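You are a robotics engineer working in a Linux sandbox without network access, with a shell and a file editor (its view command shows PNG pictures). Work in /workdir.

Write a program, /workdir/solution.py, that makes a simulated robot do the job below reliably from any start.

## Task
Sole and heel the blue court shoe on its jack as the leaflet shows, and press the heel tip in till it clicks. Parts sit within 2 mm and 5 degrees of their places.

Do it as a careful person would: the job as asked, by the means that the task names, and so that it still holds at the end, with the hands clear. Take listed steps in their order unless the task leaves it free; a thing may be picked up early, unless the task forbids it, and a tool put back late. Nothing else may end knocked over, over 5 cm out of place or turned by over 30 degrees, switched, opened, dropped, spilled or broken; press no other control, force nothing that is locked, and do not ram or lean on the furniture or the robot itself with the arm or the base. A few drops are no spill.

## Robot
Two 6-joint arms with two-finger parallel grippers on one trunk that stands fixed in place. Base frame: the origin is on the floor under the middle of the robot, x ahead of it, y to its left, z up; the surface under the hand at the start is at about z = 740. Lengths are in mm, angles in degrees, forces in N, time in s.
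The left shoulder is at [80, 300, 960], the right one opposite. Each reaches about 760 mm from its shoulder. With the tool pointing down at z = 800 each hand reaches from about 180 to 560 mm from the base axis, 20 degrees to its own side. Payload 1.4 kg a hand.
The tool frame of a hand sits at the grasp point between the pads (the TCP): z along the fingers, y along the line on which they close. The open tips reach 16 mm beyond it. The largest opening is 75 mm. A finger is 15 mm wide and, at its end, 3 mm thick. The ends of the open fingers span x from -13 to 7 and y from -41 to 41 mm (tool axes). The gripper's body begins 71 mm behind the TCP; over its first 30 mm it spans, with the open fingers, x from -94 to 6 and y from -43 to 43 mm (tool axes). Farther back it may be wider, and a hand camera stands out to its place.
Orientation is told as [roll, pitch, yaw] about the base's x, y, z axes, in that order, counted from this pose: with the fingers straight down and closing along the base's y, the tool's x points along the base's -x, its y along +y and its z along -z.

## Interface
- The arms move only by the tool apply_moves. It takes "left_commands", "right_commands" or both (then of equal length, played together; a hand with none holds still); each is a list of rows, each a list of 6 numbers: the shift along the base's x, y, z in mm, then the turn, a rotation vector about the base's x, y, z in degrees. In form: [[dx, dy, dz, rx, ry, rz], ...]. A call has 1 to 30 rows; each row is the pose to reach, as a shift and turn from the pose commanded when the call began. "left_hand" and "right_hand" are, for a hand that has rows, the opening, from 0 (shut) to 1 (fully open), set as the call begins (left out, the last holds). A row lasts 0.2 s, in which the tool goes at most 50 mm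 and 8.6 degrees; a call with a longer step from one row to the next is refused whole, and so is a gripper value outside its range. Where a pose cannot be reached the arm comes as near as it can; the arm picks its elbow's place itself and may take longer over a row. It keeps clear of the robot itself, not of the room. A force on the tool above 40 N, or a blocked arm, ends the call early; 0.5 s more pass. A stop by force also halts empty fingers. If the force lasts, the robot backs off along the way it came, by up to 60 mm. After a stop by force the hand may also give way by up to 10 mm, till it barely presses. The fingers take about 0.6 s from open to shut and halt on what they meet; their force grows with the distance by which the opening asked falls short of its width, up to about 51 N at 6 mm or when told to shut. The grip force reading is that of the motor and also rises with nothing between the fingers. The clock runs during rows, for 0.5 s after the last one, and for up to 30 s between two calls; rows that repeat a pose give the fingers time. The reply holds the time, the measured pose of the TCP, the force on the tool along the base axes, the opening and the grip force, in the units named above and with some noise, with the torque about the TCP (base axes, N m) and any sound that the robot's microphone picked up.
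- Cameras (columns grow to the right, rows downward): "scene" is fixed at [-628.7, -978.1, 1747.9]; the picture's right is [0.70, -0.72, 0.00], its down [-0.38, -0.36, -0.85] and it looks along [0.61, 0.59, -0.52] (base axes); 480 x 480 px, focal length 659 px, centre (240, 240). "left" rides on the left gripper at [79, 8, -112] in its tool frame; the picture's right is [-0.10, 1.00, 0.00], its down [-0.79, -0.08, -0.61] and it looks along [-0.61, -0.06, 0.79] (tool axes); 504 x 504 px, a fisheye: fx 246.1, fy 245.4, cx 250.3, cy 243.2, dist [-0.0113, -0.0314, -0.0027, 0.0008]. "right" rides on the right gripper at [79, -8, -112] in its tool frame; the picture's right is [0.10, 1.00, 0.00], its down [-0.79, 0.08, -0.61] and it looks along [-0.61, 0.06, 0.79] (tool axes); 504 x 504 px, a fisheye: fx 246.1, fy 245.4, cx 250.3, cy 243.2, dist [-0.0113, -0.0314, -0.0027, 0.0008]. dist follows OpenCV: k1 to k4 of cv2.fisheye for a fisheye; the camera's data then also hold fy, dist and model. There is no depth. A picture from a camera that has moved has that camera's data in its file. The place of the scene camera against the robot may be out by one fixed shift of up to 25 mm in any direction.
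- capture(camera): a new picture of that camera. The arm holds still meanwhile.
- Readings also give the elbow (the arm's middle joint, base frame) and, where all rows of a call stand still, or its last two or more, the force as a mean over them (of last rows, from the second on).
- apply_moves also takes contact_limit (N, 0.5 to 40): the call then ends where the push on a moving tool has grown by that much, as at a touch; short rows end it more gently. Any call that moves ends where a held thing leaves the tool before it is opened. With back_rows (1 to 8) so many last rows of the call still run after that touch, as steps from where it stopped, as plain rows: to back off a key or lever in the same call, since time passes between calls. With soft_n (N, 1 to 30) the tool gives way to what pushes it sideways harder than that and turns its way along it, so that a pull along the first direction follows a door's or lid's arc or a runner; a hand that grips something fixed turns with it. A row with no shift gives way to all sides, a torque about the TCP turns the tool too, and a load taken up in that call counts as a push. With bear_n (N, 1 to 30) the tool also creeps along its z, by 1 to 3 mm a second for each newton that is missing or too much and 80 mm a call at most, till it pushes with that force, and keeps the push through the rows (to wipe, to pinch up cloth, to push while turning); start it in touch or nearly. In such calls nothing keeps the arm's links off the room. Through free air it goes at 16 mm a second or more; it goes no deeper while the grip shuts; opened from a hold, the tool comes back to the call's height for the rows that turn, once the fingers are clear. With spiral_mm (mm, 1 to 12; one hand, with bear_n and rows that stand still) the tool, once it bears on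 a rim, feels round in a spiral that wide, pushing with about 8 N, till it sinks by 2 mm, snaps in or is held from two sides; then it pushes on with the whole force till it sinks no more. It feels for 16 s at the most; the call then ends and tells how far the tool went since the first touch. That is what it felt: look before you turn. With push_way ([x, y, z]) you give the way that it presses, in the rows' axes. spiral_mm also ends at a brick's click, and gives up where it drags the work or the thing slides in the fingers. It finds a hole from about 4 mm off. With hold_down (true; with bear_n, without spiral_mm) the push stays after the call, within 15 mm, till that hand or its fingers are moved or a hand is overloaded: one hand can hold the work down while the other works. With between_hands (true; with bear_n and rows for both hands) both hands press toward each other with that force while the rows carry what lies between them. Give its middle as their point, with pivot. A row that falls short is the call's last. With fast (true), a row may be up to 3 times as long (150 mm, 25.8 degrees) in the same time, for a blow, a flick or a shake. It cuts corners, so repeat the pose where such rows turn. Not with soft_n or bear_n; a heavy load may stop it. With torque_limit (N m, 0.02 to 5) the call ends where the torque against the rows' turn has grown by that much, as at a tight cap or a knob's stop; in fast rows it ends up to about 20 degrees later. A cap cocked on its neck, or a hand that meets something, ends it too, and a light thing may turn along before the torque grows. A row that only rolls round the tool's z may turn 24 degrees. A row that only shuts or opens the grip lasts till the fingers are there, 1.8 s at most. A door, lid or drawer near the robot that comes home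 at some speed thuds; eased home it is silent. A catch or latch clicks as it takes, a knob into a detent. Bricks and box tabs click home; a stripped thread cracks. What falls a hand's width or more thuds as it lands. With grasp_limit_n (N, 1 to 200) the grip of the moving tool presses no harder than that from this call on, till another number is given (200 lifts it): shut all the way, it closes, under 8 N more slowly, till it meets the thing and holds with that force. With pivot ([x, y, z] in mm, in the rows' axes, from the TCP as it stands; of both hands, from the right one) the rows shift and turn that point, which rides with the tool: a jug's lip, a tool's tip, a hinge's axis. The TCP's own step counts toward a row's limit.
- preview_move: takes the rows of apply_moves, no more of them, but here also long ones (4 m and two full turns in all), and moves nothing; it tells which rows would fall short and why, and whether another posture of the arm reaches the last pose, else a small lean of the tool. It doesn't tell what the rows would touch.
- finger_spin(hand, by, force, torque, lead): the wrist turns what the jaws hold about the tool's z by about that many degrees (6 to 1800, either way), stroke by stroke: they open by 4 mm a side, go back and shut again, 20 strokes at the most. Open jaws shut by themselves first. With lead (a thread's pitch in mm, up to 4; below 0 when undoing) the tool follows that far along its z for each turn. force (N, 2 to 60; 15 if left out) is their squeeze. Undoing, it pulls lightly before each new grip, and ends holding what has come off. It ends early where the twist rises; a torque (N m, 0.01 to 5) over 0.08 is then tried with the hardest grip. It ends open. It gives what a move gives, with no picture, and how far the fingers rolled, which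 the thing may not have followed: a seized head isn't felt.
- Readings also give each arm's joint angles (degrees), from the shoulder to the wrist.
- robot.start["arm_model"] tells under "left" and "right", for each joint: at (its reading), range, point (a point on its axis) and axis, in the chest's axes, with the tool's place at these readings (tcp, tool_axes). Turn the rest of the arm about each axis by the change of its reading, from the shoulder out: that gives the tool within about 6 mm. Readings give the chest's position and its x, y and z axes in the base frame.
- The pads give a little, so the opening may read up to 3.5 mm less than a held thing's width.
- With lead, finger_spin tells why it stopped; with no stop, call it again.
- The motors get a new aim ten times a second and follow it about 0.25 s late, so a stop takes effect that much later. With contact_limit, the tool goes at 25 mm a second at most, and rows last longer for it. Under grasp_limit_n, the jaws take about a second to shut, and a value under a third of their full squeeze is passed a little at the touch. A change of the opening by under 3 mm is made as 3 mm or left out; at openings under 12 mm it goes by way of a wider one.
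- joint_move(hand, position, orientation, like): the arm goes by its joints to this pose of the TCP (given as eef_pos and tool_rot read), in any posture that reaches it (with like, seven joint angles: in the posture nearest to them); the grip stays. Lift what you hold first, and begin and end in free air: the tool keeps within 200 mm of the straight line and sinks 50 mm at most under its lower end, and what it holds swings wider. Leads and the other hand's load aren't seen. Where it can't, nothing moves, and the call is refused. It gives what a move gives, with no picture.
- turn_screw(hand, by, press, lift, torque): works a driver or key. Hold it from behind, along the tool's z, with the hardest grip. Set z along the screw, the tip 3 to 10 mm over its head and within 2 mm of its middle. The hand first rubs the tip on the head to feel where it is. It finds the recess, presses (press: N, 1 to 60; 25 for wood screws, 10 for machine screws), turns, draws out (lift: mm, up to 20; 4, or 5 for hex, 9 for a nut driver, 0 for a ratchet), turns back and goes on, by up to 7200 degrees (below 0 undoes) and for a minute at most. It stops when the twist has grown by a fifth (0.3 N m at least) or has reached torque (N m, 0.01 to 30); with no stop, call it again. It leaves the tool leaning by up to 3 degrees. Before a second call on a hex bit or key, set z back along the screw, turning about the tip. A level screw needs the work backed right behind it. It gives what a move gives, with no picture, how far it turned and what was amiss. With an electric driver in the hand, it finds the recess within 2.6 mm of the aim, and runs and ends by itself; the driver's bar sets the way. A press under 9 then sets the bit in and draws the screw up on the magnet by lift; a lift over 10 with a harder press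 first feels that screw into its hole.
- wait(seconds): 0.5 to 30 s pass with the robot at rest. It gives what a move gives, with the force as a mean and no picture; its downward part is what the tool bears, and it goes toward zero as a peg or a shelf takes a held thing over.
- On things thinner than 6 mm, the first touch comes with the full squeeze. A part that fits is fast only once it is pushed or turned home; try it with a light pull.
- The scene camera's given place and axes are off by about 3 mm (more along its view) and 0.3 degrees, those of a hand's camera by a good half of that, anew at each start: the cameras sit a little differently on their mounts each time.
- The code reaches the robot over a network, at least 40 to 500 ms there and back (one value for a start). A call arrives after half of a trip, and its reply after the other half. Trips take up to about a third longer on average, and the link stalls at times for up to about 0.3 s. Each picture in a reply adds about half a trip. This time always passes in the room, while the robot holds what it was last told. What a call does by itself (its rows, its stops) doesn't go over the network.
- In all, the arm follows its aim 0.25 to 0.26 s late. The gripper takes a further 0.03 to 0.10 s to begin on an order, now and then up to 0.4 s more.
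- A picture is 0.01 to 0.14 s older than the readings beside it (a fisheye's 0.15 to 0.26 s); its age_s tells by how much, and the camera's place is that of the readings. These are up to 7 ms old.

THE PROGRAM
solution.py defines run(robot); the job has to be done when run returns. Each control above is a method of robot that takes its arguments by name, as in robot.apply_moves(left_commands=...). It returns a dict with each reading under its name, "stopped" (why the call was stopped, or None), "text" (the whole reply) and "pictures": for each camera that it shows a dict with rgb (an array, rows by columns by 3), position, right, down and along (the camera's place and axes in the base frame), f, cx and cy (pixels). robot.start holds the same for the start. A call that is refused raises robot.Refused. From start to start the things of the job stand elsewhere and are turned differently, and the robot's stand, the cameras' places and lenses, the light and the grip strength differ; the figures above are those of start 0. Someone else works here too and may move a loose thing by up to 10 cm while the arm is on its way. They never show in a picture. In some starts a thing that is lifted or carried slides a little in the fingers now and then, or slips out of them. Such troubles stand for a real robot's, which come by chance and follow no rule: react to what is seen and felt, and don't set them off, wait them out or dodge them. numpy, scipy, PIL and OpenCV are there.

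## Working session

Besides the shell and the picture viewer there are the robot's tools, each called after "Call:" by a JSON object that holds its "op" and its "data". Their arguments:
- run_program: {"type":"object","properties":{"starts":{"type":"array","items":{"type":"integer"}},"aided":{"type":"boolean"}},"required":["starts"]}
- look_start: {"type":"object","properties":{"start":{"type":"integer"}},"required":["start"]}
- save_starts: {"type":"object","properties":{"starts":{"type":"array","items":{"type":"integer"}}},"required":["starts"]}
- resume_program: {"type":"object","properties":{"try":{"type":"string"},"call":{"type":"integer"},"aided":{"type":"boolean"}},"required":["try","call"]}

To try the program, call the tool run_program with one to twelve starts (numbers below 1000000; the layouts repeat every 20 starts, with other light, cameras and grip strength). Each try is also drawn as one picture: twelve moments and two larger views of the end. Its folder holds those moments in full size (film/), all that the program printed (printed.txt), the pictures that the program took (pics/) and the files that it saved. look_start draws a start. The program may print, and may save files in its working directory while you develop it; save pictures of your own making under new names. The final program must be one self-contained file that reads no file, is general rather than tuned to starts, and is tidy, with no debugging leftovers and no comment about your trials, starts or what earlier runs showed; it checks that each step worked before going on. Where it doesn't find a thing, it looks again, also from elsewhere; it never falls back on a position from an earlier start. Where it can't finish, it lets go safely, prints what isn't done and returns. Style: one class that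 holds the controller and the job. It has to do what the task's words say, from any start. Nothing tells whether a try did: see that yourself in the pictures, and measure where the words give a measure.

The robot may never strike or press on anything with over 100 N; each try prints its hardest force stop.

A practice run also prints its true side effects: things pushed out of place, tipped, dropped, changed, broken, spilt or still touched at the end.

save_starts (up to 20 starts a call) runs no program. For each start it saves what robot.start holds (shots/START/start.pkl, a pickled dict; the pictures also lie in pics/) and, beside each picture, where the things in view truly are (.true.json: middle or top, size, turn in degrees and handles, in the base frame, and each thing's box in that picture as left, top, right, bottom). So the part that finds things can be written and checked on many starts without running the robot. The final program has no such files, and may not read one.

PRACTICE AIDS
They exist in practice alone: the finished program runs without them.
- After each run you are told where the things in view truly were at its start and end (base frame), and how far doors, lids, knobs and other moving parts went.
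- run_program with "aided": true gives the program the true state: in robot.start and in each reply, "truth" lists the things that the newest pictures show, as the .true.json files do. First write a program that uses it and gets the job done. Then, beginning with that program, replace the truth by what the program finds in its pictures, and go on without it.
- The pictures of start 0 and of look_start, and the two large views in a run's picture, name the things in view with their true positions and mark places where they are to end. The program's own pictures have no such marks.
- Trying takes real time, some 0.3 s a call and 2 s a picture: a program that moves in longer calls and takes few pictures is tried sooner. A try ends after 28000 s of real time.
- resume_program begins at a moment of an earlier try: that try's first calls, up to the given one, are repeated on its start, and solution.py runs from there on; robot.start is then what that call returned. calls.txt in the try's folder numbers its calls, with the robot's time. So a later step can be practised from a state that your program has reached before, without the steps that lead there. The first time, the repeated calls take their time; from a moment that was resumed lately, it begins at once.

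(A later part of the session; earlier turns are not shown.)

View /workdir/v/a.png

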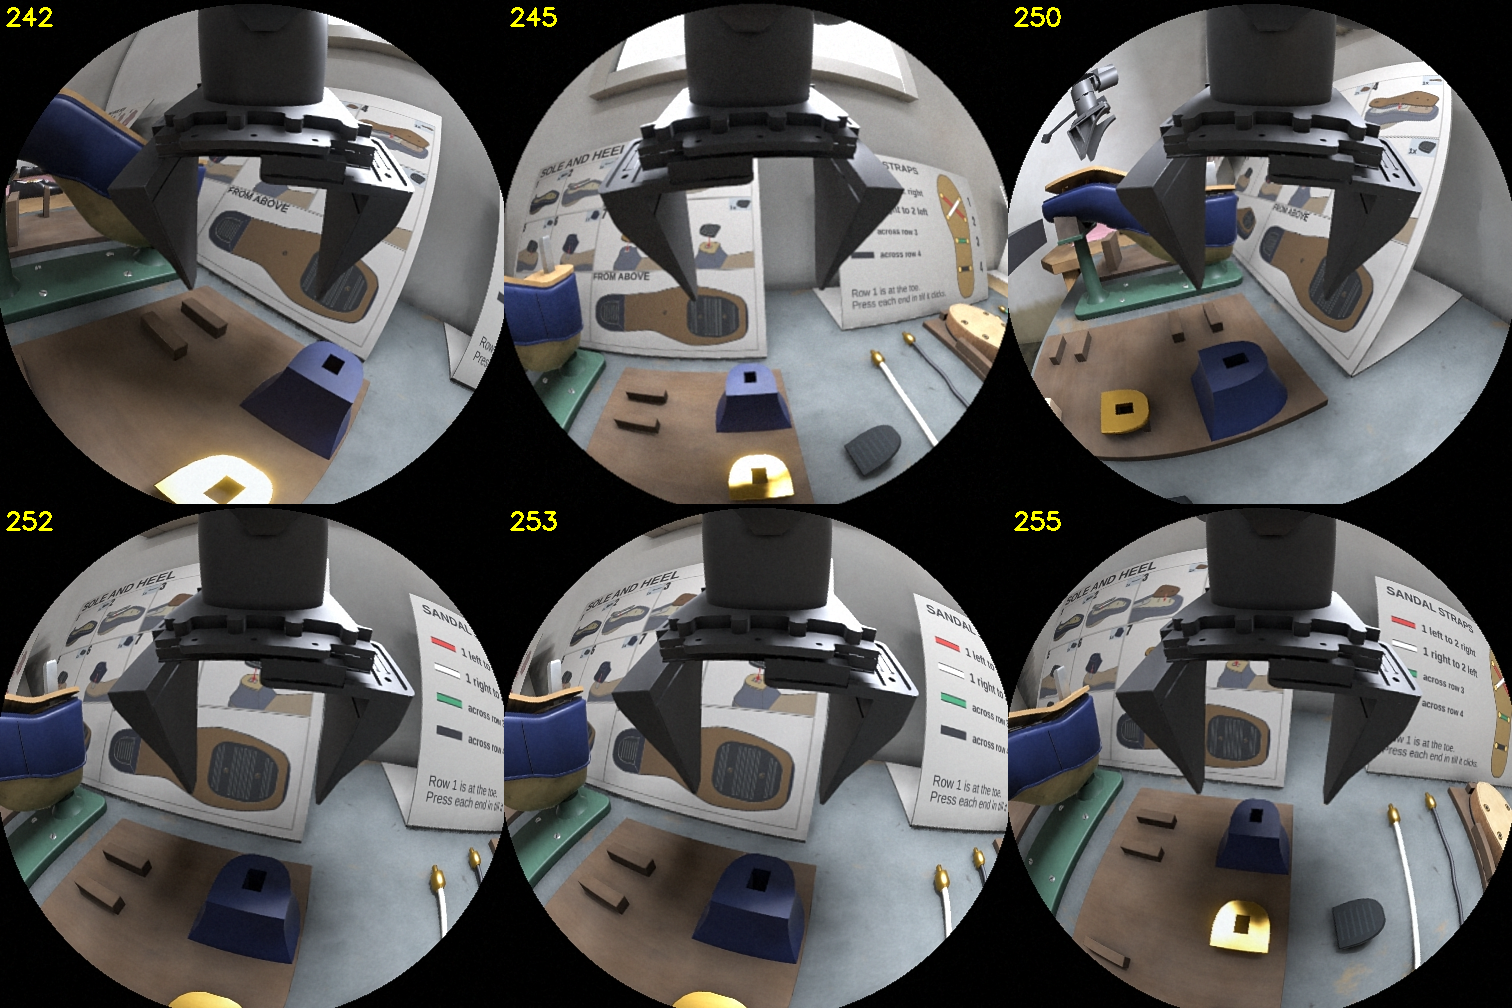

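```bash
cd /workdir && sed -n 700,768p solution.py; sed -n 1050,1305p solution.py
```

```text
CAMERA = {hand: frame([79, 7.65 * s, -112.3], np.array([[-.0975 * s, .9952, 0], [-.7872, -.0771 * s, -.6118],
                                                        [-.6089, -.0597 * s, .791]]).T) for hand, s in SIDE.items()}


def box_distance(name, T, points):
    p = carry(inverse(T), points.reshape(-1, 3))
    if name in BENT:
        p[:, 2] -= arch(p[:, 0])
    nearest = np.full(len(p), np.inf)
    for box in np.reshape(BOXES[name], (-1, 3, 2)):
        d = np.maximum(box[:, 0] - p, p - box[:, 1])
        nearest = np.minimum(nearest, np.linalg.norm(np.maximum(d, 0), axis=1) + np.minimum(d.max(1), 0))
    return nearest.reshape(points.shape[:-1])


def finger_points(opening, count=3):
    """Points along the edges of both fingers, for one opening or many."""
    rings = np.concatenate([finger_rings(0, side) for side in (1, -1)], 1)
    rings[2, :, 2] = REACH
    edges = np.r_[np.linspace(rings[0], rings[1], count)[:-1], np.linspace(rings[1], rings[2], count)]
    return (edges + np.multiply.outer(opening, np.repeat([Y, -Y], 4, 0) / 2)[..., None, :, :]).reshape(np.shape(opening) + (-1, 3))


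def finger_distance(points, opening):
    """About how far points in the tool's frame lie from its fingers."""
    x, y, z = np.moveaxis(points, -1, 0)
    far, thick = (np.interp(z, FINGER[:, 0], FINGER[:, k]) for k in (2, 4))
    return np.max([z - REACH, x - 7, (far - x) * .75, opening / 2 - np.abs(y), np.abs(y) - opening / 2 - thick], 0)


def hand_balls(hand):
    body = [(x, y, -82, 17) for x in (-82, -44, -6) for y in (-31, 0, 31)]
    camera = [(*corner, 1) for corner in carry(CAMERA[hand], list(product((-10, 10), (-10, 10), (-21, -1))))]
    return np.array(body + camera + [(-44, 0, -120, 38), (86, 8.5 * SIDE[hand], -121.5, 11), (20, 0, -121, 9), (50, 0, -121, 9)])


def arm_balls(hand, q, riding):
    """Balls (centres, radii) that fill the arm at joint angles q, with those that ride on the tool."""
    T, points, axes = arm_chain(hand, q)
    (elbow, wrist, knuckle), (across, _, inward) = np.moveaxis(points, -2, 0)[2:5], np.moveaxis(axes, -2, 0)[2:5]
    hump = elbow + 55 * np.cross(unit(wrist - elbow), across)
    forearm = [hump + t * (wrist - hump) for t in (.05, .3, .55, .8, 1)]
    motor = [knuckle + t * (wrist - knuckle) - 58 * inward for t in (.05, .5)]
    centres = np.concatenate([carry(T, riding[:, :3]), np.stack([elbow, *forearm, knuckle, *motor], -2)], -2)
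    return centres, np.r_[riding[:, 3], 50, 48, 42, 42, 44, 45, 40, 42, 42]


def ball_distance(points, centres, radii):
    squares = (points ** 2).sum(-1)[..., None] - 2 * points @ centres.T + (centres ** 2).sum(-1)
    return (np.sqrt(np.maximum(squares, 0)) - radii).min(-1)


def arm_gap(first, second):
    """The distance between two arms, each given by its balls."""
    return (ball_distance(first[0], *second) - first[1]).min(-1)


# ---------------------------------------------------------------- ways to hold the parts

ROUND = ((-7, 0, 0), (0, 90, 2))
GRIPS = {  # how far the fingertips reach past the near face and the leeway in that; x, heading and cost of edges to grip
    'shank': (4.5, 1.5, ((-25, 0, 0), (-55, 6.5, 1), (-70, 2.5, 1), (-90, -3.4, 3))), 'cork': (5, 1.6, ((-149, -3, 0), (-172, -4, 8))),
    'sole': (6.3, 1.7, ((-73, 1, 1), (-64, 2.5, 0), (-52, 6, 0), (-20, 0, 4))), 'tread': (3.7, 1, ((-154, -3, 0), (-177, -5, 8))),
    'heel': (9, 2.5, ROUND), 'plate': (3.4, .8, ROUND), 'tip': (5.5, 1.3, ROUND)}
GUIDES = {  # the points of a part that must meet the post or the pins, and the lifts at which they do
    'shank': ([(0, 0), PINS[2, :2]], (41.8, 8.7)), 'cork': (PINS[:2, :2], (11.3,)),
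    'sole': ([(0, 0), PINS[0, :2]], (39.3, 8.8)), 'tread': (PINS[:2, :2], (4.8,)), 'heel': ([(-12, 0), (12, 0)], (35.3,)),
    'plate': ([(-12, 0), (12, 0)], (3.5,)), 'tip': ([(-8, 0), (8, 0)], (12,))}

        return self.identify(name, spots[:4], square)

    def true_joints(self, hand):
        return arm_joints(hand, self.pose(hand))

    # ------------------------------------------------------------ keeping clear

    def obstacles(self):
        return {**self.fixtures, **{name: T for name, T in self.poses.items() if name not in self.holder_of}}

    def distance(self, points, names):
        return np.min([box_distance(name, T, points) for name, T in self.obstacles().items() if name in names], 0)

    def riding(self, hand):
        """Balls that ride on the tool: gripper, camera, fingers and what is held."""
        held = [carry(self.poses[name], MESH[name].points[::12]) for name, holder in self.holder_of.items() if holder == hand]
        points = np.vstack([finger_points(self.opening[hand])] + held)
        return np.vstack([hand_balls(hand), np.c_[points, np.zeros(len(points))]])

    def arm(self, hand, T=None):
        """The balls that fill an arm as it stands, or as it would stand at a tool pose."""
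        return arm_balls(hand, arm_joints(hand, self.pose(hand) if T is None else T), self.riding(hand))

    def free_space(self, centres, radii):
        """The least distance between an arm's balls and the things."""
        return (self.distance(centres, BOXES) - radii).min(-1)

    def clearance(self, hand, q):
        """The least distance between the arm and anything else, for each row of true joint angles."""
        balls = arm_balls(hand, q, self.riding(hand))
        return np.minimum(self.free_space(*balls), arm_gap(balls, self.arm(OTHER[hand])) - 8)

    def room(self, hand, q):
        """Degrees left to the nearest joint limit, for true joint angles."""
        return np.minimum(joint_room(q) + 1, joint_room(q + self.q[hand] - self.true_joints(hand)))

    def route(self, hand, goal):
        """Corners of a path in true joint angles that keeps clear of everything, or None."""
        ends = np.array([self.true_joints(hand), goal])
        tight = self.clearance(hand, ends) - 3

        def free(a, b):
            path = np.linspace(a, b, 22)
            need = (tight + 35 * np.linalg.norm(path[..., None, :] - ends, axis=-1)).min(-1)
            return (self.clearance(hand, path) > np.minimum(need, 22)).all(0)

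        def length(*corners):
            return sum(np.linalg.norm(b - a, axis=-1) for a, b in zip(corners, corners[1:]))

        if free(*ends):
            return [goal]
        lifted = arm_joints(hand, frame(np.outer([40, 80, 130], Z))[:, None] @ arm_chain(hand, ends)[0]).reshape(-1, 6)
        for scatter in (.15, .3, .45, .6):
            via = ends[0] + (goal - ends[0]) * self.random.uniform(0, 1, (300, 1))
            via = np.r_[lifted, via + scatter * (self.random.normal(size=(300, 6)) * [.6, 1, 1, 1, 1, 1] - [0, 1, 0, 0, 0, 0])]
            via = via[(self.room(hand, via) > 2) & (self.clearance(hand, via) > 25)]
            via = via[np.argsort(length(ends[0], via, goal))[:45]]
            if len(via):
                first, last = (free(end + 0 * via, via) for end in ends)
                if (first & last).any():
                    return [via[first & last][0], goal]
                for a, b in sorted(product(via[first], via[last]), key=lambda ab: length(ends[0], *ab, goal))[:40]:
                    if free(a, b):
                        return [a, b, goal]
        return None

    # ------------------------------------------------------------ moving

    def readings_for(self, hand, T):
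        """The joint readings at which the tool truly has this pose."""
        error, _, base = self.errors(hand, arm_joints(hand, T))
        return arm_joints(hand, inverse(base) @ T) - error

    def send(self, hand, aims, opening=None):
        """Command the arm through these joint angles, with more rows where a step is too long. Tells whether all ran."""
        corners, aims = [self.aim[hand]] + list(np.clip(aims, JOINT_LOW - JOINT_SPARE, JOINT_HIGH + JOINT_SPARE)), []
        for a, b in zip(corners, corners[1:]):
            T = arm_chain(hand, np.linspace(a, b, 9))[0]
            steps = max(np.linalg.norm(np.diff(T[:, :3, 3], axis=0), axis=1).max() / 40,
                        np.linalg.norm(rotation_vector(T[1:] @ inverse(T[:-1])), axis=1).max() / 7.5)
            aims += list(np.linspace(a, b, int(8 * steps) + 2)[1:])
        fingers = {} if opening is None else {hand + '_hand': float(np.clip(opening / 75, 0, 1))}
        for i in range(0, len(aims), 30):
            before, T = arm_chain(hand, self.aim[hand])[0], arm_chain(hand, np.array(aims[i:i + 30]))[0]
            rows = np.c_[T[:, :3, 3] - before[:3, 3], rotation_vector(T @ inverse(before))].tolist()
            reply = self.robot.apply_moves(**{hand + '_commands': rows}, **fingers)
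            self.aim[hand] = aims[i:i + 30][-1]
            self.note(reply)
            halted = reply['stopped'] or 'out of reach' in reply['text']
            if halted:
                self.aim[hand], self.trust[hand] = self.q[hand], 0
                self.adrift.add(hand)
                break
        self.check_grip()
        return not halted

    def anchor(self, hand):
        """After a stop the commanded pose is not known exactly; make it the one that is read."""
        position, orientation, like = (self.reply[hand + key] for key in ('_eef_pos', '_tool_rot', '_joint angles'))
        with suppress(self.robot.Refused):
            reply = self.robot.joint_move(hand=hand, position=position, orientation=orientation, like=like)
            self.aim[hand] = self.q[hand]
            self.adrift.discard(hand)
            self.note(reply)

    def check_grip(self):
        for name, hand in list(self.holder_of.items()):
            if self.opening[hand] < self.width - 7:
                self.hand_over(name, None)
                raise RuntimeError('the %s has left the fingers' % name)

    def set_fingers(self, hand, opening):
        self.send(hand, [self.aim[hand]] * 2, opening)

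    def try_travel(self, hand, goal, opening=None):
        """Go to a tool pose by a free way. Tells whether there was one."""
        if hand in self.adrift:
            self.anchor(hand)
        corners = self.route(hand, arm_joints(hand, goal))
        if corners is None:
            return False
        self.bias[hand], self.trust[hand] = np.zeros(6), 0
        ran = self.send(hand, np.repeat([self.readings_for(hand, arm_chain(hand, q)[0]) for q in corners], 2, 0), opening)
        if not ran or np.linalg.norm(self.pose(hand)[:3, 3] - goal[:3, 3]) > 28:
            self.adrift.add(hand)
            raise RuntimeError('the %s arm was stopped on its way (%s)' % (hand, self.reply['stopped'] or 'it fell short'))
        return True

    def travel(self, hand, goal, opening=None):
        if not self.try_travel(hand, goal, opening):
            raise RuntimeError('the %s hand finds no free way' % hand)

    def park(self, hand):
        """Take a hand out to its own side. Tells whether it is there."""
        goal = frame([330, 400 * SIDE[hand], 970]) @ turn(Y, -20) @ DOWN
        opening = None if hand in self.holder_of.values() else 75
        return np.linalg.norm(self.pose(hand)[:3, 3] - goal[:3, 3]) < 30 or self.try_travel(hand, goal, opening)

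    def make_way_for(self, hand):
        """Park the other hand; where that is hemmed in, this one withdraws first."""
        if not self.park(OTHER[hand]):
            self.park(hand)
            self.park(OTHER[hand])

    def slide(self, hand, goal, step=6):
        """Go straight to a nearby pose, with each joint's aim ahead of it by what its friction takes."""
        start = self.pose(hand)
        twist = twist_of(inverse(start) @ goal)
        shares = np.linspace(0, 1, int(np.linalg.norm(twist[:3]) / step) + 2)[1:-1]
        path = [self.readings_for(hand, T) for T in [start @ screw(twist * share) for share in shares] + [goal]]
        lead = DRAG * np.clip((path[-1] - self.q[hand]) / (.15 * DEG), -1, 1) + self.bias[hand] * (goal[2, 3] < start[2, 3])
        self.send(hand, [q + lead for q in path + path[-1:]])

    def back_off(self, hand, way):
        self.slide(hand, frame(way) @ self.pose(hand), 8)

    def glide(self, hand, goal, way=Z):
        """Hop back and come in on a pose so that every joint arrives moving, and learn by how much it misses."""
        if self.room(hand, arm_joints(hand, goal)) < -5:
            raise RuntimeError('the %s hand cannot reach so far' % hand)
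        q, top = (self.readings_for(hand, frame(way * lift) @ goal) for lift in (0, 8))
        side = np.where(np.abs(top - q) > .25 * DEG, np.sign(top - q), -1)
        top = q + side * np.maximum(np.abs(top - q), .25 * DEG)
        aims = [top + side * FRICTION * 1.2] * 2 + [q + (top - q) * share - side * DRAG for share in (.8, .6, .4, .2, 0, 0, 0)]
        if not self.send(hand, np.array(aims) + self.bias[hand]) or np.linalg.norm((self.pose(hand) - goal)[:3, 3]) > 15:
            self.adrift.add(hand)
            raise RuntimeError('the %s hand does not get there' % hand)
        self.trust[hand] += 1
        self.bias[hand] = np.clip(self.bias[hand] + (q - self.q[hand]) / min(self.trust[hand] + .5, 3.5), -2 * DEG, 2 * DEG)

    def settle(self, hand, goal, miss, way=Z):
        """Glide to the pose that goal() gives till miss() is under 1, asking a little less each time."""
        for k in range(10):
            self.glide(hand, goal(), way)
            if miss() < 1 + .06 * k:
                break

    # ------------------------------------------------------------ looking

    def look(self, hand, loose=None):
        """Take a picture and update all that is near. Tells whether the loose thing, which may have moved, was seen."""
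        view, seen = prepare(self.robot.capture(camera=hand)['pictures'][hand]), False
        self.stage(view, hand)
        for name in sorted(self.poses, key=lambda name: (name == loose, name != 'shoe', -len(MESH[name].points))):
            if name == loose or np.linalg.norm(self.middle(name) - view.pose[:3, 3]) < 320:
                self.loosen(name, .03, .02)
                seen = self.observe(view, hand, name, name == loose).good and name == loose
        self.views = self.views[-5:] + [view]
        return seen

    def inspect(self, name):
        """Look at a part with the cameras that are near it; one of them has to see it."""
        near = [hand for hand in SIDE if np.linalg.norm(self.pose(hand)[:3, 3] - self.middle(name)) < 230]
        if not any([self.look(hand, name) for hand in near]):
            raise RuntimeError('the %s is not seen where it was' % name)
        if name == 'tip' and not self.clicked:
            self.check_pin(self.views[-len(near):])

    def check_pin(self, views):
        """The tip looks much the same from both sides; turn its estimate over if the pin plainly shows on the other."""
        over = frame(core_of('tip')) @ turn(X, 180) @ frame(-core_of('tip'))
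        here, there = (np.nan_to_num([pin_ridge(view, self.pose('tip') @ T) for view in views]).max() for T in (np.eye(4), over))
        if there > .45 and here < .15:
            self.poses['tip'] = self.poses['tip'] @ over
            raise RuntimeError('the tip is the other way up')

    def viewpoints(self, hand, target, way, distance, count=1):
        """Tool poses from which the hand's camera sees the target along about this way, the best first."""
        n, draw = 10000, self.random.uniform
        T = turn(Z, draw(-120, 120, n)) @ turn(Y, draw(-70, 35, n)) @ turn(X, draw(-35, 35, n)) @ DOWN
        up, aside, far = draw(-.05, .6, n), draw(-.4, .4, n), distance * draw(.8, 1.9, n)
        ray = (T[:, :3, :3] @ unit(np.c_[-np.tan(up), aside, np.ones(n)])[..., None])[..., 0]
        T[:, :3, 3] = target - ray * far[:, None] - carry(T, CAMERA[hand][:3, 3])
        q = arm_joints(hand, T)
        cost = ((np.arccos(np.clip(ray @ unit(np.asarray(way, float)), -1, 1)) / (14 * DEG)) ** 2 + (5 * np.log(far / distance)) ** 2
                + ((up - .22) / .3) ** 2 + (aside / .3) ** 2 + np.abs(q - self.q[hand]).sum(1) * .5)
        order, good = np.argsort(cost), []
        order = order[self.room(hand, q[order]) > 3]
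        for batch in np.array_split(order, len(order) // 150 + 1):
            sight = target - ray[batch, None] * np.linspace(40, far[batch] - 20, 8).T[..., None]
            free = (ball_distance(sight, *self.arm(OTHER[hand])) > 5) & (self.distance(sight, ('shoe', 'leaflet')) > 2)
            good += list(T[batch[free.all(1) & (self.clearance(hand, q[batch]) > 24)]]) if len(batch) else []
            if len(good) >= count:
                break
        return good[:count]

    def view(self, hand, target, way, distance):
        """Look at a point from about this way. Tells whether the hand could get there."""
        reached = any(self.try_travel(hand, T, 75) for T in self.viewpoints(hand, np.asarray(target, float), way, distance, 3))
        if reached:
            self.look(hand)
        return reached

    def information(self, hand, T, name):
        """What a picture from this tool pose would tell about a thing's twist."""
        self.stage(self.lens, hand, T)
        edge = outline(self.lens, name, MESH[name], self.pose(name))
        A = (edge.normals[:, None] @ edge.slope)[:, 0]
        return A.T @ (A * edge.weight[:, None])

    def watch(self, name, base, sweep):
        """Bring the free hand's camera to where it best sees a held part meet its base, clear of the other's sweep."""
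        holder = self.holder_of[name]
        hand, things = OTHER[holder], (name, base)
        known = [self.information(holder, self.pose(holder), thing) + np.linalg.inv(doubt_about(thing, np.eye(4), 1, 1))
                 for thing in things]
        poses = [T for ahead, down in ((0, .4), (.5, .5), (0, 1), (.7, 1.2), (-.4, .7), (1, .3))
                 for T in self.viewpoints(hand, self.middle(name), [ahead, -SIDE[hand], -down], 130 + size_of(name) / 4, 2)
                 if all(arm_gap(self.arm(hand, T), self.arm(holder, pose)) > 28 for pose in sweep)]
        slopes = np.vstack([np.c_[np.eye(3), -skew(p)] for p in guide_points(name)])
        poses.sort(key=lambda T: sum(np.trace(slopes @ np.linalg.solve(before + self.information(hand, T, thing), slopes.T))
                                     for before, thing in zip(known, things)))
        return any(self.try_travel(hand, T, 75) for T in poses[:4])

    # ------------------------------------------------------------ finding things
```

```bash
cd /workdir && sed -n 1600,1905p solution.py; ls /tmp/*.py | head -80; nproc
```

```text
        return None

    # ------------------------------------------------------------ picking up and putting down

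    def close_on(self, name, hand, grip, width, way, slant):
        """Bring the fingers round a part from this side, guided by the hand's camera, and shut them."""
        def goal(back=0 * Z):
            return frame(back) @ self.pose(name) @ grip

        def miss():
            now, wanted = (carry(T, 13 * Z) for T in (inverse(self.pose(name)) @ self.pose(hand), grip))
            off = now - wanted - Z * (arch(now[0]) - arch(wanted[0])) * (name in BENT)
            return np.abs(off / [2, 2, GRIPS[name][1]]).max()

        self.glide(hand, goal(25 * slant), way)
        self.inspect(name)
        self.set_fingers(hand, width + 11)
        self.glide(hand, goal(10 * way), way)
        self.inspect(name)
        for _ in range(3):
            self.settle(hand, goal, miss, way)
            self.inspect(name)
            if miss() < 1.4:
                break
        if miss() > 2.2:
            raise RuntimeError('the fingers do not get round the %s' % name)
        self.set_fingers(hand, 0)
        if abs(self.opening[hand] + 1.5 - width) > 5:
            self.set_fingers(hand, width + 11)
            raise RuntimeError('the fingers missed the %s' % name)

    def pick(self, name, hand, grip, width):
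        """Take a part from where it lies, or from the other hand, and check that it came along."""
        giver, T = self.holder_of.get(name), self.pose(name) @ grip
        way, slant = [-T[:3, 2]] * 2 if giver else (rise(T), self.slant(name, T, 75))
        self.attempts.append((hand, T))
        self.travel(hand, frame(45 * slant) @ T, 75)
        self.inspect(name)
        if np.linalg.norm(rotation_vector(inverse(T) @ self.pose(name) @ grip)) > 12:
            raise RuntimeError('the %s lies otherwise than it seemed' % name)
        try:
            self.close_on(name, hand, grip, width, way, slant)
        except RuntimeError:
            self.back_off(hand, 45 * slant)
            raise
        self.hand_over(name, hand)
        self.width = self.opening[hand]
        self.loosen(name, [1.5, 1.5, .5], [1.5, 1.5, 3])
        self.expect(name, inverse(grip), [99, .7, 99], [99, 99, 3], hand)
        if giver:
            self.set_fingers(giver, self.opening[giver] + 12)
            self.back_off(giver, -50 * self.pose(giver)[:3, 2])
        else:
            self.back_off(hand, 35 * self.slant(name, self.pose(hand), width))
        self.inspect(name)

    def rake(self, name, hand, T, stroke):
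        """Draw a part that is hard to get round to a better spot, with the tips of shut fingers."""
        def goal(shift=0 * Z):
            return frame(shift) @ self.pose(name) @ grip

        def miss():
            return np.abs((self.pose(hand) - goal())[:3, 3] / [2, 2, 1]).max()

        grip, back = inverse(self.pose(name)) @ T, -T[:3, 2]
        self.make_way_for(hand)
        self.set_fingers(hand, 0)
        self.travel(hand, goal(45 * back))
        for lift in (22, 9):
            self.inspect(name)
            self.glide(hand, goal(lift * back), back)
        self.inspect(name)
        self.settle(hand, goal, miss, back)
        self.slide(hand, goal(stroke + RAKE_GAP * unit(stroke) - 2 * Z), 3)
        self.poses[name] = frame(stroke) @ self.pose(name)
        self.back_off(hand, 45 * back)
        raise RuntimeError('the %s had to be raked clear' % name)

    def fetch(self, name):
        """Pick a lying part up; rake it instead where there is no grip, or only a shallow one on a thin part that leans."""
        cost, hand, k = self.choose_pick(name)
        grip, width = HOLDS[name].poses[k], HOLDS[name].widths[k]
        floor, _ = self.finger_gaps(name, self.pose(name), Record(poses=grip, widths=width))
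        shallow = name in STANDS['board'] and floor < 0 and abs((self.pose(name) @ grip)[2, 1]) > .15
        raking = (shallow or np.isinf(cost)) and self.choose_rake(name)
        if raking:
            return self.rake(name, *raking)
        if np.isinf(cost):
            raise RuntimeError('no hand can take the %s' % name)
        self.make_way_for(hand)
        return self.pick(name, hand, frame(self.pose(name)[2, :3] * max(0, -floor - .3)) @ grip, width)

    def release(self, name):
        hand = self.holder_of[name]
        self.hand_over(name, None)
        self.set_fingers(hand, self.opening[hand] + 11)
        self.loosen(name, [1, 1, 4], 2.5)
        self.back_off(hand, 35 * Z)

    def set_down(self, name, pose):
        hand = self.holder_of[name]
        self.travel(hand, frame(40 * Z) @ pose @ inverse(self.poses[name]))
        for lift in (20, 7):
            self.inspect(name)
            self.glide(hand, frame(lift * Z) @ pose @ inverse(self.poses[name]))
        self.slide(hand, frame(-3 * Z) @ pose @ inverse(self.poses[name]), 3)
        self.release(name)
        self.inspect(name)
        self.rest_level(name)

    def pass_on(self, name):
        """Take the held part a step further: to the shoe, else to a stop, else to the other hand."""
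        hand, grips, targets = self.holder_of[name], HOLDS[name], self.targets(name)
        held = Record(poses=inverse(self.poses[name])[None], widths=np.array([self.width + 1.5]))
        costs = self.onward(hand, name, held, targets, 2)[:, 0]
        self.make_way_for(hand)
        if np.isfinite(costs.min()):
            target = targets[costs.argmin()]
            self.detours.append(target.base)
            return self.fit(name, target.base, target.seat) if target.base else self.set_down(name, target.pose)
        later = self.onward(OTHER[hand], name, grips, targets).min(0)
        cost, pose, k = self.meeting(name, hand, held.poses[0], held.widths[0], later)
        if np.isinf(cost):
            return self.put_aside(name)
        self.travel(hand, pose @ held.poses[0])
        self.inspect(name)
        return self.pick(name, OTHER[hand], grips.poses[k], grips.widths[k])

    def put_aside(self, name):
        """Lay a held part on a free spot of the board or the bench, whichever way up it is held."""
        hand, draw, n = self.holder_of[name], self.random.uniform, 4000
        T = turn(Z, draw(-90, 90, n)) @ turn(Y, draw(-50, 20, n)) @ DOWN
        points = carry(T @ self.poses[name], MESH[name].points[::9])
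        spots = carry(self.pose('shoe'), np.c_[draw(-170, -20, n), draw(160, 290, n) * SIDE[hand], np.zeros(n)]) * [1, 1, 0]
        T[:, :3, 3] = spots - points.mean(1) * [1, 1, 0] + np.outer(TABLE + 22 - points[..., 2].min(1), Z)
        q = arm_joints(hand, T)
        i = np.flatnonzero(self.room(hand, q) > 4)[:600]
        self.travel(hand, frame(25 * Z) @ T[i[(self.clearance(hand, q[i]) - tilt(T[i] @ self.poses[name]) / 30).argmax()]])
        self.back_off(hand, -Z * self.distance(carry(self.pose(name), MESH[name].points), BOXES).min())
        self.release(name)
        raise RuntimeError('the %s had to be laid aside' % name)

    # ------------------------------------------------------------ fitting

    def offsets(self, name, base='shoe', seat=np.eye(4)):
        """Where a part's guide points lie against their places."""
        points = guide_points(name)
        return carry(inverse(self.pose(base)) @ self.pose(name), points) - carry(seat, points)

    def in_place(self, name):
        off, angle = self.offsets(name), np.linalg.norm(rotation_vector(inverse(self.pose('shoe')) @ self.pose(name)))
        return np.linalg.norm(off[:, :2], axis=1).max() < 1.7 and -2.5 < off[:, 2].max() < 1.9 and angle < 4

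    def overhang(self, name):
        """How far the fingertips stand out under the part that they hold."""
        tips = carry(inverse(self.poses[name]), finger_points(self.width))
        return FACES[name][0] - (tips[:, 2] - arch(tips[:, 0])).min()

    def thread(self, name, lift, goal, offsets):
        """Line a held part up just above the post, pins or hole that it meets at this lift, and lower it on."""
        def miss():
            off = offsets() - hover
            return max(np.linalg.norm(off[:, :2], axis=1).max() / .6, abs(off[:, 2].mean()) / 1.6)

        hand = self.holder_of[name]
        for attempt in range(5):
            hover = carry(turn(Z, 120 * attempt), [.8 * (attempt > 1), 0, lift + 2.5])
            for _ in range(3):
                self.settle(hand, lambda: goal(hover), miss)
                self.inspect(name)
                if miss() < 1.4:
                    break
            if miss() > 4:
                break
            for depth in (8, 15):
                if (name, depth) == ('tip', 15):
                    self.push(hand, (5, 10))
                else:
                    self.slide(hand, goal(hover - depth * Z), 2.5)
                self.loosen(name, .3, 1)
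                self.inspect(name)
                if offsets()[:, 2].max() < max(lift - min(3, lift / 3), self.overhang(name) + 1):
                    return
            self.back_off(hand, 9 * Z)
            self.inspect(name)
        raise RuntimeError('the %s does not go on' % name)

    def fit(self, name, base, seat):
        """Thread the held part on the shoe (or the tip into its holder) and let go of it on its seat."""
        def goal(shift):
            return self.pose(base) @ frame(shift) @ seat @ inverse(self.poses[name])

        def offsets():
            return self.offsets(name, base, seat)

        hand, lifts = self.holder_of[name], GUIDES[name][1]
        self.attempts.append((hand, goal(0 * Z)))
        self.travel(hand, goal((lifts[0] + 25) * Z))
        if self.look(hand, name):
            self.glide(hand, goal((lifts[0] + 14) * Z))
        self.watch(name, base, [goal(0 * Z), goal(max(45, lifts[0] + 25) * Z)])
        self.inspect(name)
        for lift in lifts:
            self.slide(hand, goal((lift + 7) * Z))
            self.inspect(name)
            self.thread(name, lift, goal, offsets)
        if (name, base) == ('tip', 'shoe'):
            self.press(hand)
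        else:
            for depth in (2, 5, 10):
                self.slide(hand, goal(-depth * Z), 4)
                self.inspect(name)
                if offsets()[:, 2].max() < max(2.5, self.overhang(name) + 3.5):
                    break
            if base == 'holder' and offsets()[:, 2].max() > 5:
                raise RuntimeError('the tip does not sit in its holder')
        self.release(name)
        self.expect(name, seat, [1, 1, 2], [2, 2, 5], base)
        self.inspect(name)
        if base == 'shoe' and not self.in_place(name):
            raise RuntimeError('the %s does not seem to sit right' % name)

    def push(self, hand, forces):
        """Push down with each of these forces in turn, or till it clicks; a leaning hand pushes a little forward, too."""
        q = self.q[hand]
        T, points, axes = arm_chain(hand, q)
        reach = carry(T, 13 * Z) - points
        way = -Z + unit(reach[4] * [1, 1, 0]) * np.clip(np.linalg.norm(reach[4, :2]) / 230 - .3, 0, .22)
        give = np.cross(axes, reach) @ way / STIFFNESS
        if arm_gap(arm_balls(hand, q + give * forces[-1], hand_balls(hand)), self.arm(OTHER[hand])) < 25:
            self.park(OTHER[hand])
        for force in forces:
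            if not self.clicked:
                self.send(hand, [q + give * force] * 3)

    def press(self, hand):
        """Press the held tip home and ease off again."""
        self.push(hand, (12, 16, 20, 24, 28, 32))
        self.send(hand, np.linspace(self.aim[hand], self.q[hand], 5)[1:])
        self.loosen('tip', 1, 4)
        if not self.clicked:
            raise RuntimeError('the tip has not clicked')

    # ------------------------------------------------------------ the job

    def retreat(self):
        """Lift any hand that is close to something."""
        for hand in SIDE:
            if self.free_space(*self.arm(hand)) < 15:
                self.back_off(hand, 45 * Z)

    def advance(self, name):
        """Do what a part needs next. Tells whether it needed nothing more."""
        if name in self.holder_of:
            self.pass_on(name)
        elif self.in_place(name) and (self.clicked or name != 'tip'):
            return True
        elif self.clicked:
            raise RuntimeError('the tip has clicked but is not seen in its place')
        else:
            self.fetch(name)
        return False

    def mount(self, name):
        """Get a part to its place, starting afresh after each mishap. Tells whether it is there."""
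        sure, mishaps, self.attempts, self.detours = name in self.homes and name != 'tip', 0, [], []
        while mishaps < 14 and self.reply['clock'] < PATIENCE + GRACE * sure:
            try:
                if not sure:
                    self.retreat()
                    if name in self.holder_of:
                        self.find_in_hand(name)
                    elif not self.find(name):
                        print('The %s is nowhere to be seen.' % name)
                        return False
                sure = True
                if self.advance(name):
                    self.expect(name, np.eye(4), .5, .5, 'shoe')
                    self.done.append(name)
                    return True
            except (RuntimeError, self.robot.Refused) as mishap:
                print('Trying again: %s.' % mishap)
                sure, mishaps = False, mishaps + 1
        return False

    def clear_hands(self):
        """Lay down what is still held and take both hands away from the work."""
        for step in [self.retreat] + [partial(self.put_aside, name) for name in self.holder_of] + [partial(self.park, hand) for hand in SIDE] * 2:
            try:
                step()
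            except (RuntimeError, self.robot.Refused) as mishap:
                print('While clearing away: %s.' % mishap)

    def work(self):
        try:
            self.survey()
            all(self.mount(name) for name in PARTS)
        except (RuntimeError, self.robot.Refused) as mishap:
            print('Stopping: %s.' % mishap)
        self.clear_hands()
        left = [name for name in PARTS if name not in self.done]
        print('Not done: %s.' % ', '.join(left) if left else 'The shoe is soled and heeled, and the tip has clicked home.')


def run(robot):
    Cobbler(robot).work()
/tmp/a1.py
/tmp/a2.py
/tmp/a3.py
/tmp/a4.py
/tmp/a5.py
/tmp/b.py
/tmp/b1.py
/tmp/card.py
/tmp/cl.py
/tmp/cob_old.py
/tmp/crop.py
/tmp/cv.py
/tmp/d1.py
/tmp/d2.py
/tmp/drop.py
/tmp/e1.py
/tmp/e2.py
/tmp/e3.py
/tmp/e4.py
/tmp/e5.py
/tmp/e6.py
/tmp/e7.py
/tmp/e8.py
/tmp/ed1.py
/tmp/ed2.py
/tmp/f1.py
/tmp/f2.py
/tmp/g.py
/tmp/g1.py
/tmp/g2.py
/tmp/g3.py
/tmp/g4.py
/tmp/hid.py
/tmp/i2.py
/tmp/j1.py
/tmp/k.py
/tmp/m.py
/tmp/m1.py
/tmp/m2.py
/tmp/mk13.py
/tmp/new_cobbler.py
/tmp/o.py
/tmp/o1.py
/tmp/o2.py
/tmp/o3.py
/tmp/ortho.py
/tmp/p1.py
/tmp/p2.py
/tmp/p3.py
/tmp/p3b.py
/tmp/pin0.py
/tmp/pin1.py
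/tmp/pin2.py
/tmp/pin3.py
/tmp/q1.py
/tmp/q2.py
/tmp/q3.py
/tmp/q4.py
/tmp/q5.py
/tmp/q6.py
/tmp/r.py
/tmp/r1.py
/tmp/r2.py
/tmp/r3.py
/tmp/r4.py
/tmp/r538.py
/tmp/rp.py
/tmp/s1.py
/tmp/solution_022.py
/tmp/solution_023.py
/tmp/solution_026.py
/tmp/solution_028.py
/tmp/solution_030.py
/tmp/solution_032.py
/tmp/t1.py
/tmp/t2.py
/tmp/t3.py
/tmp/t4.py
/tmp/t5.py
/tmp/t6.py
2
```

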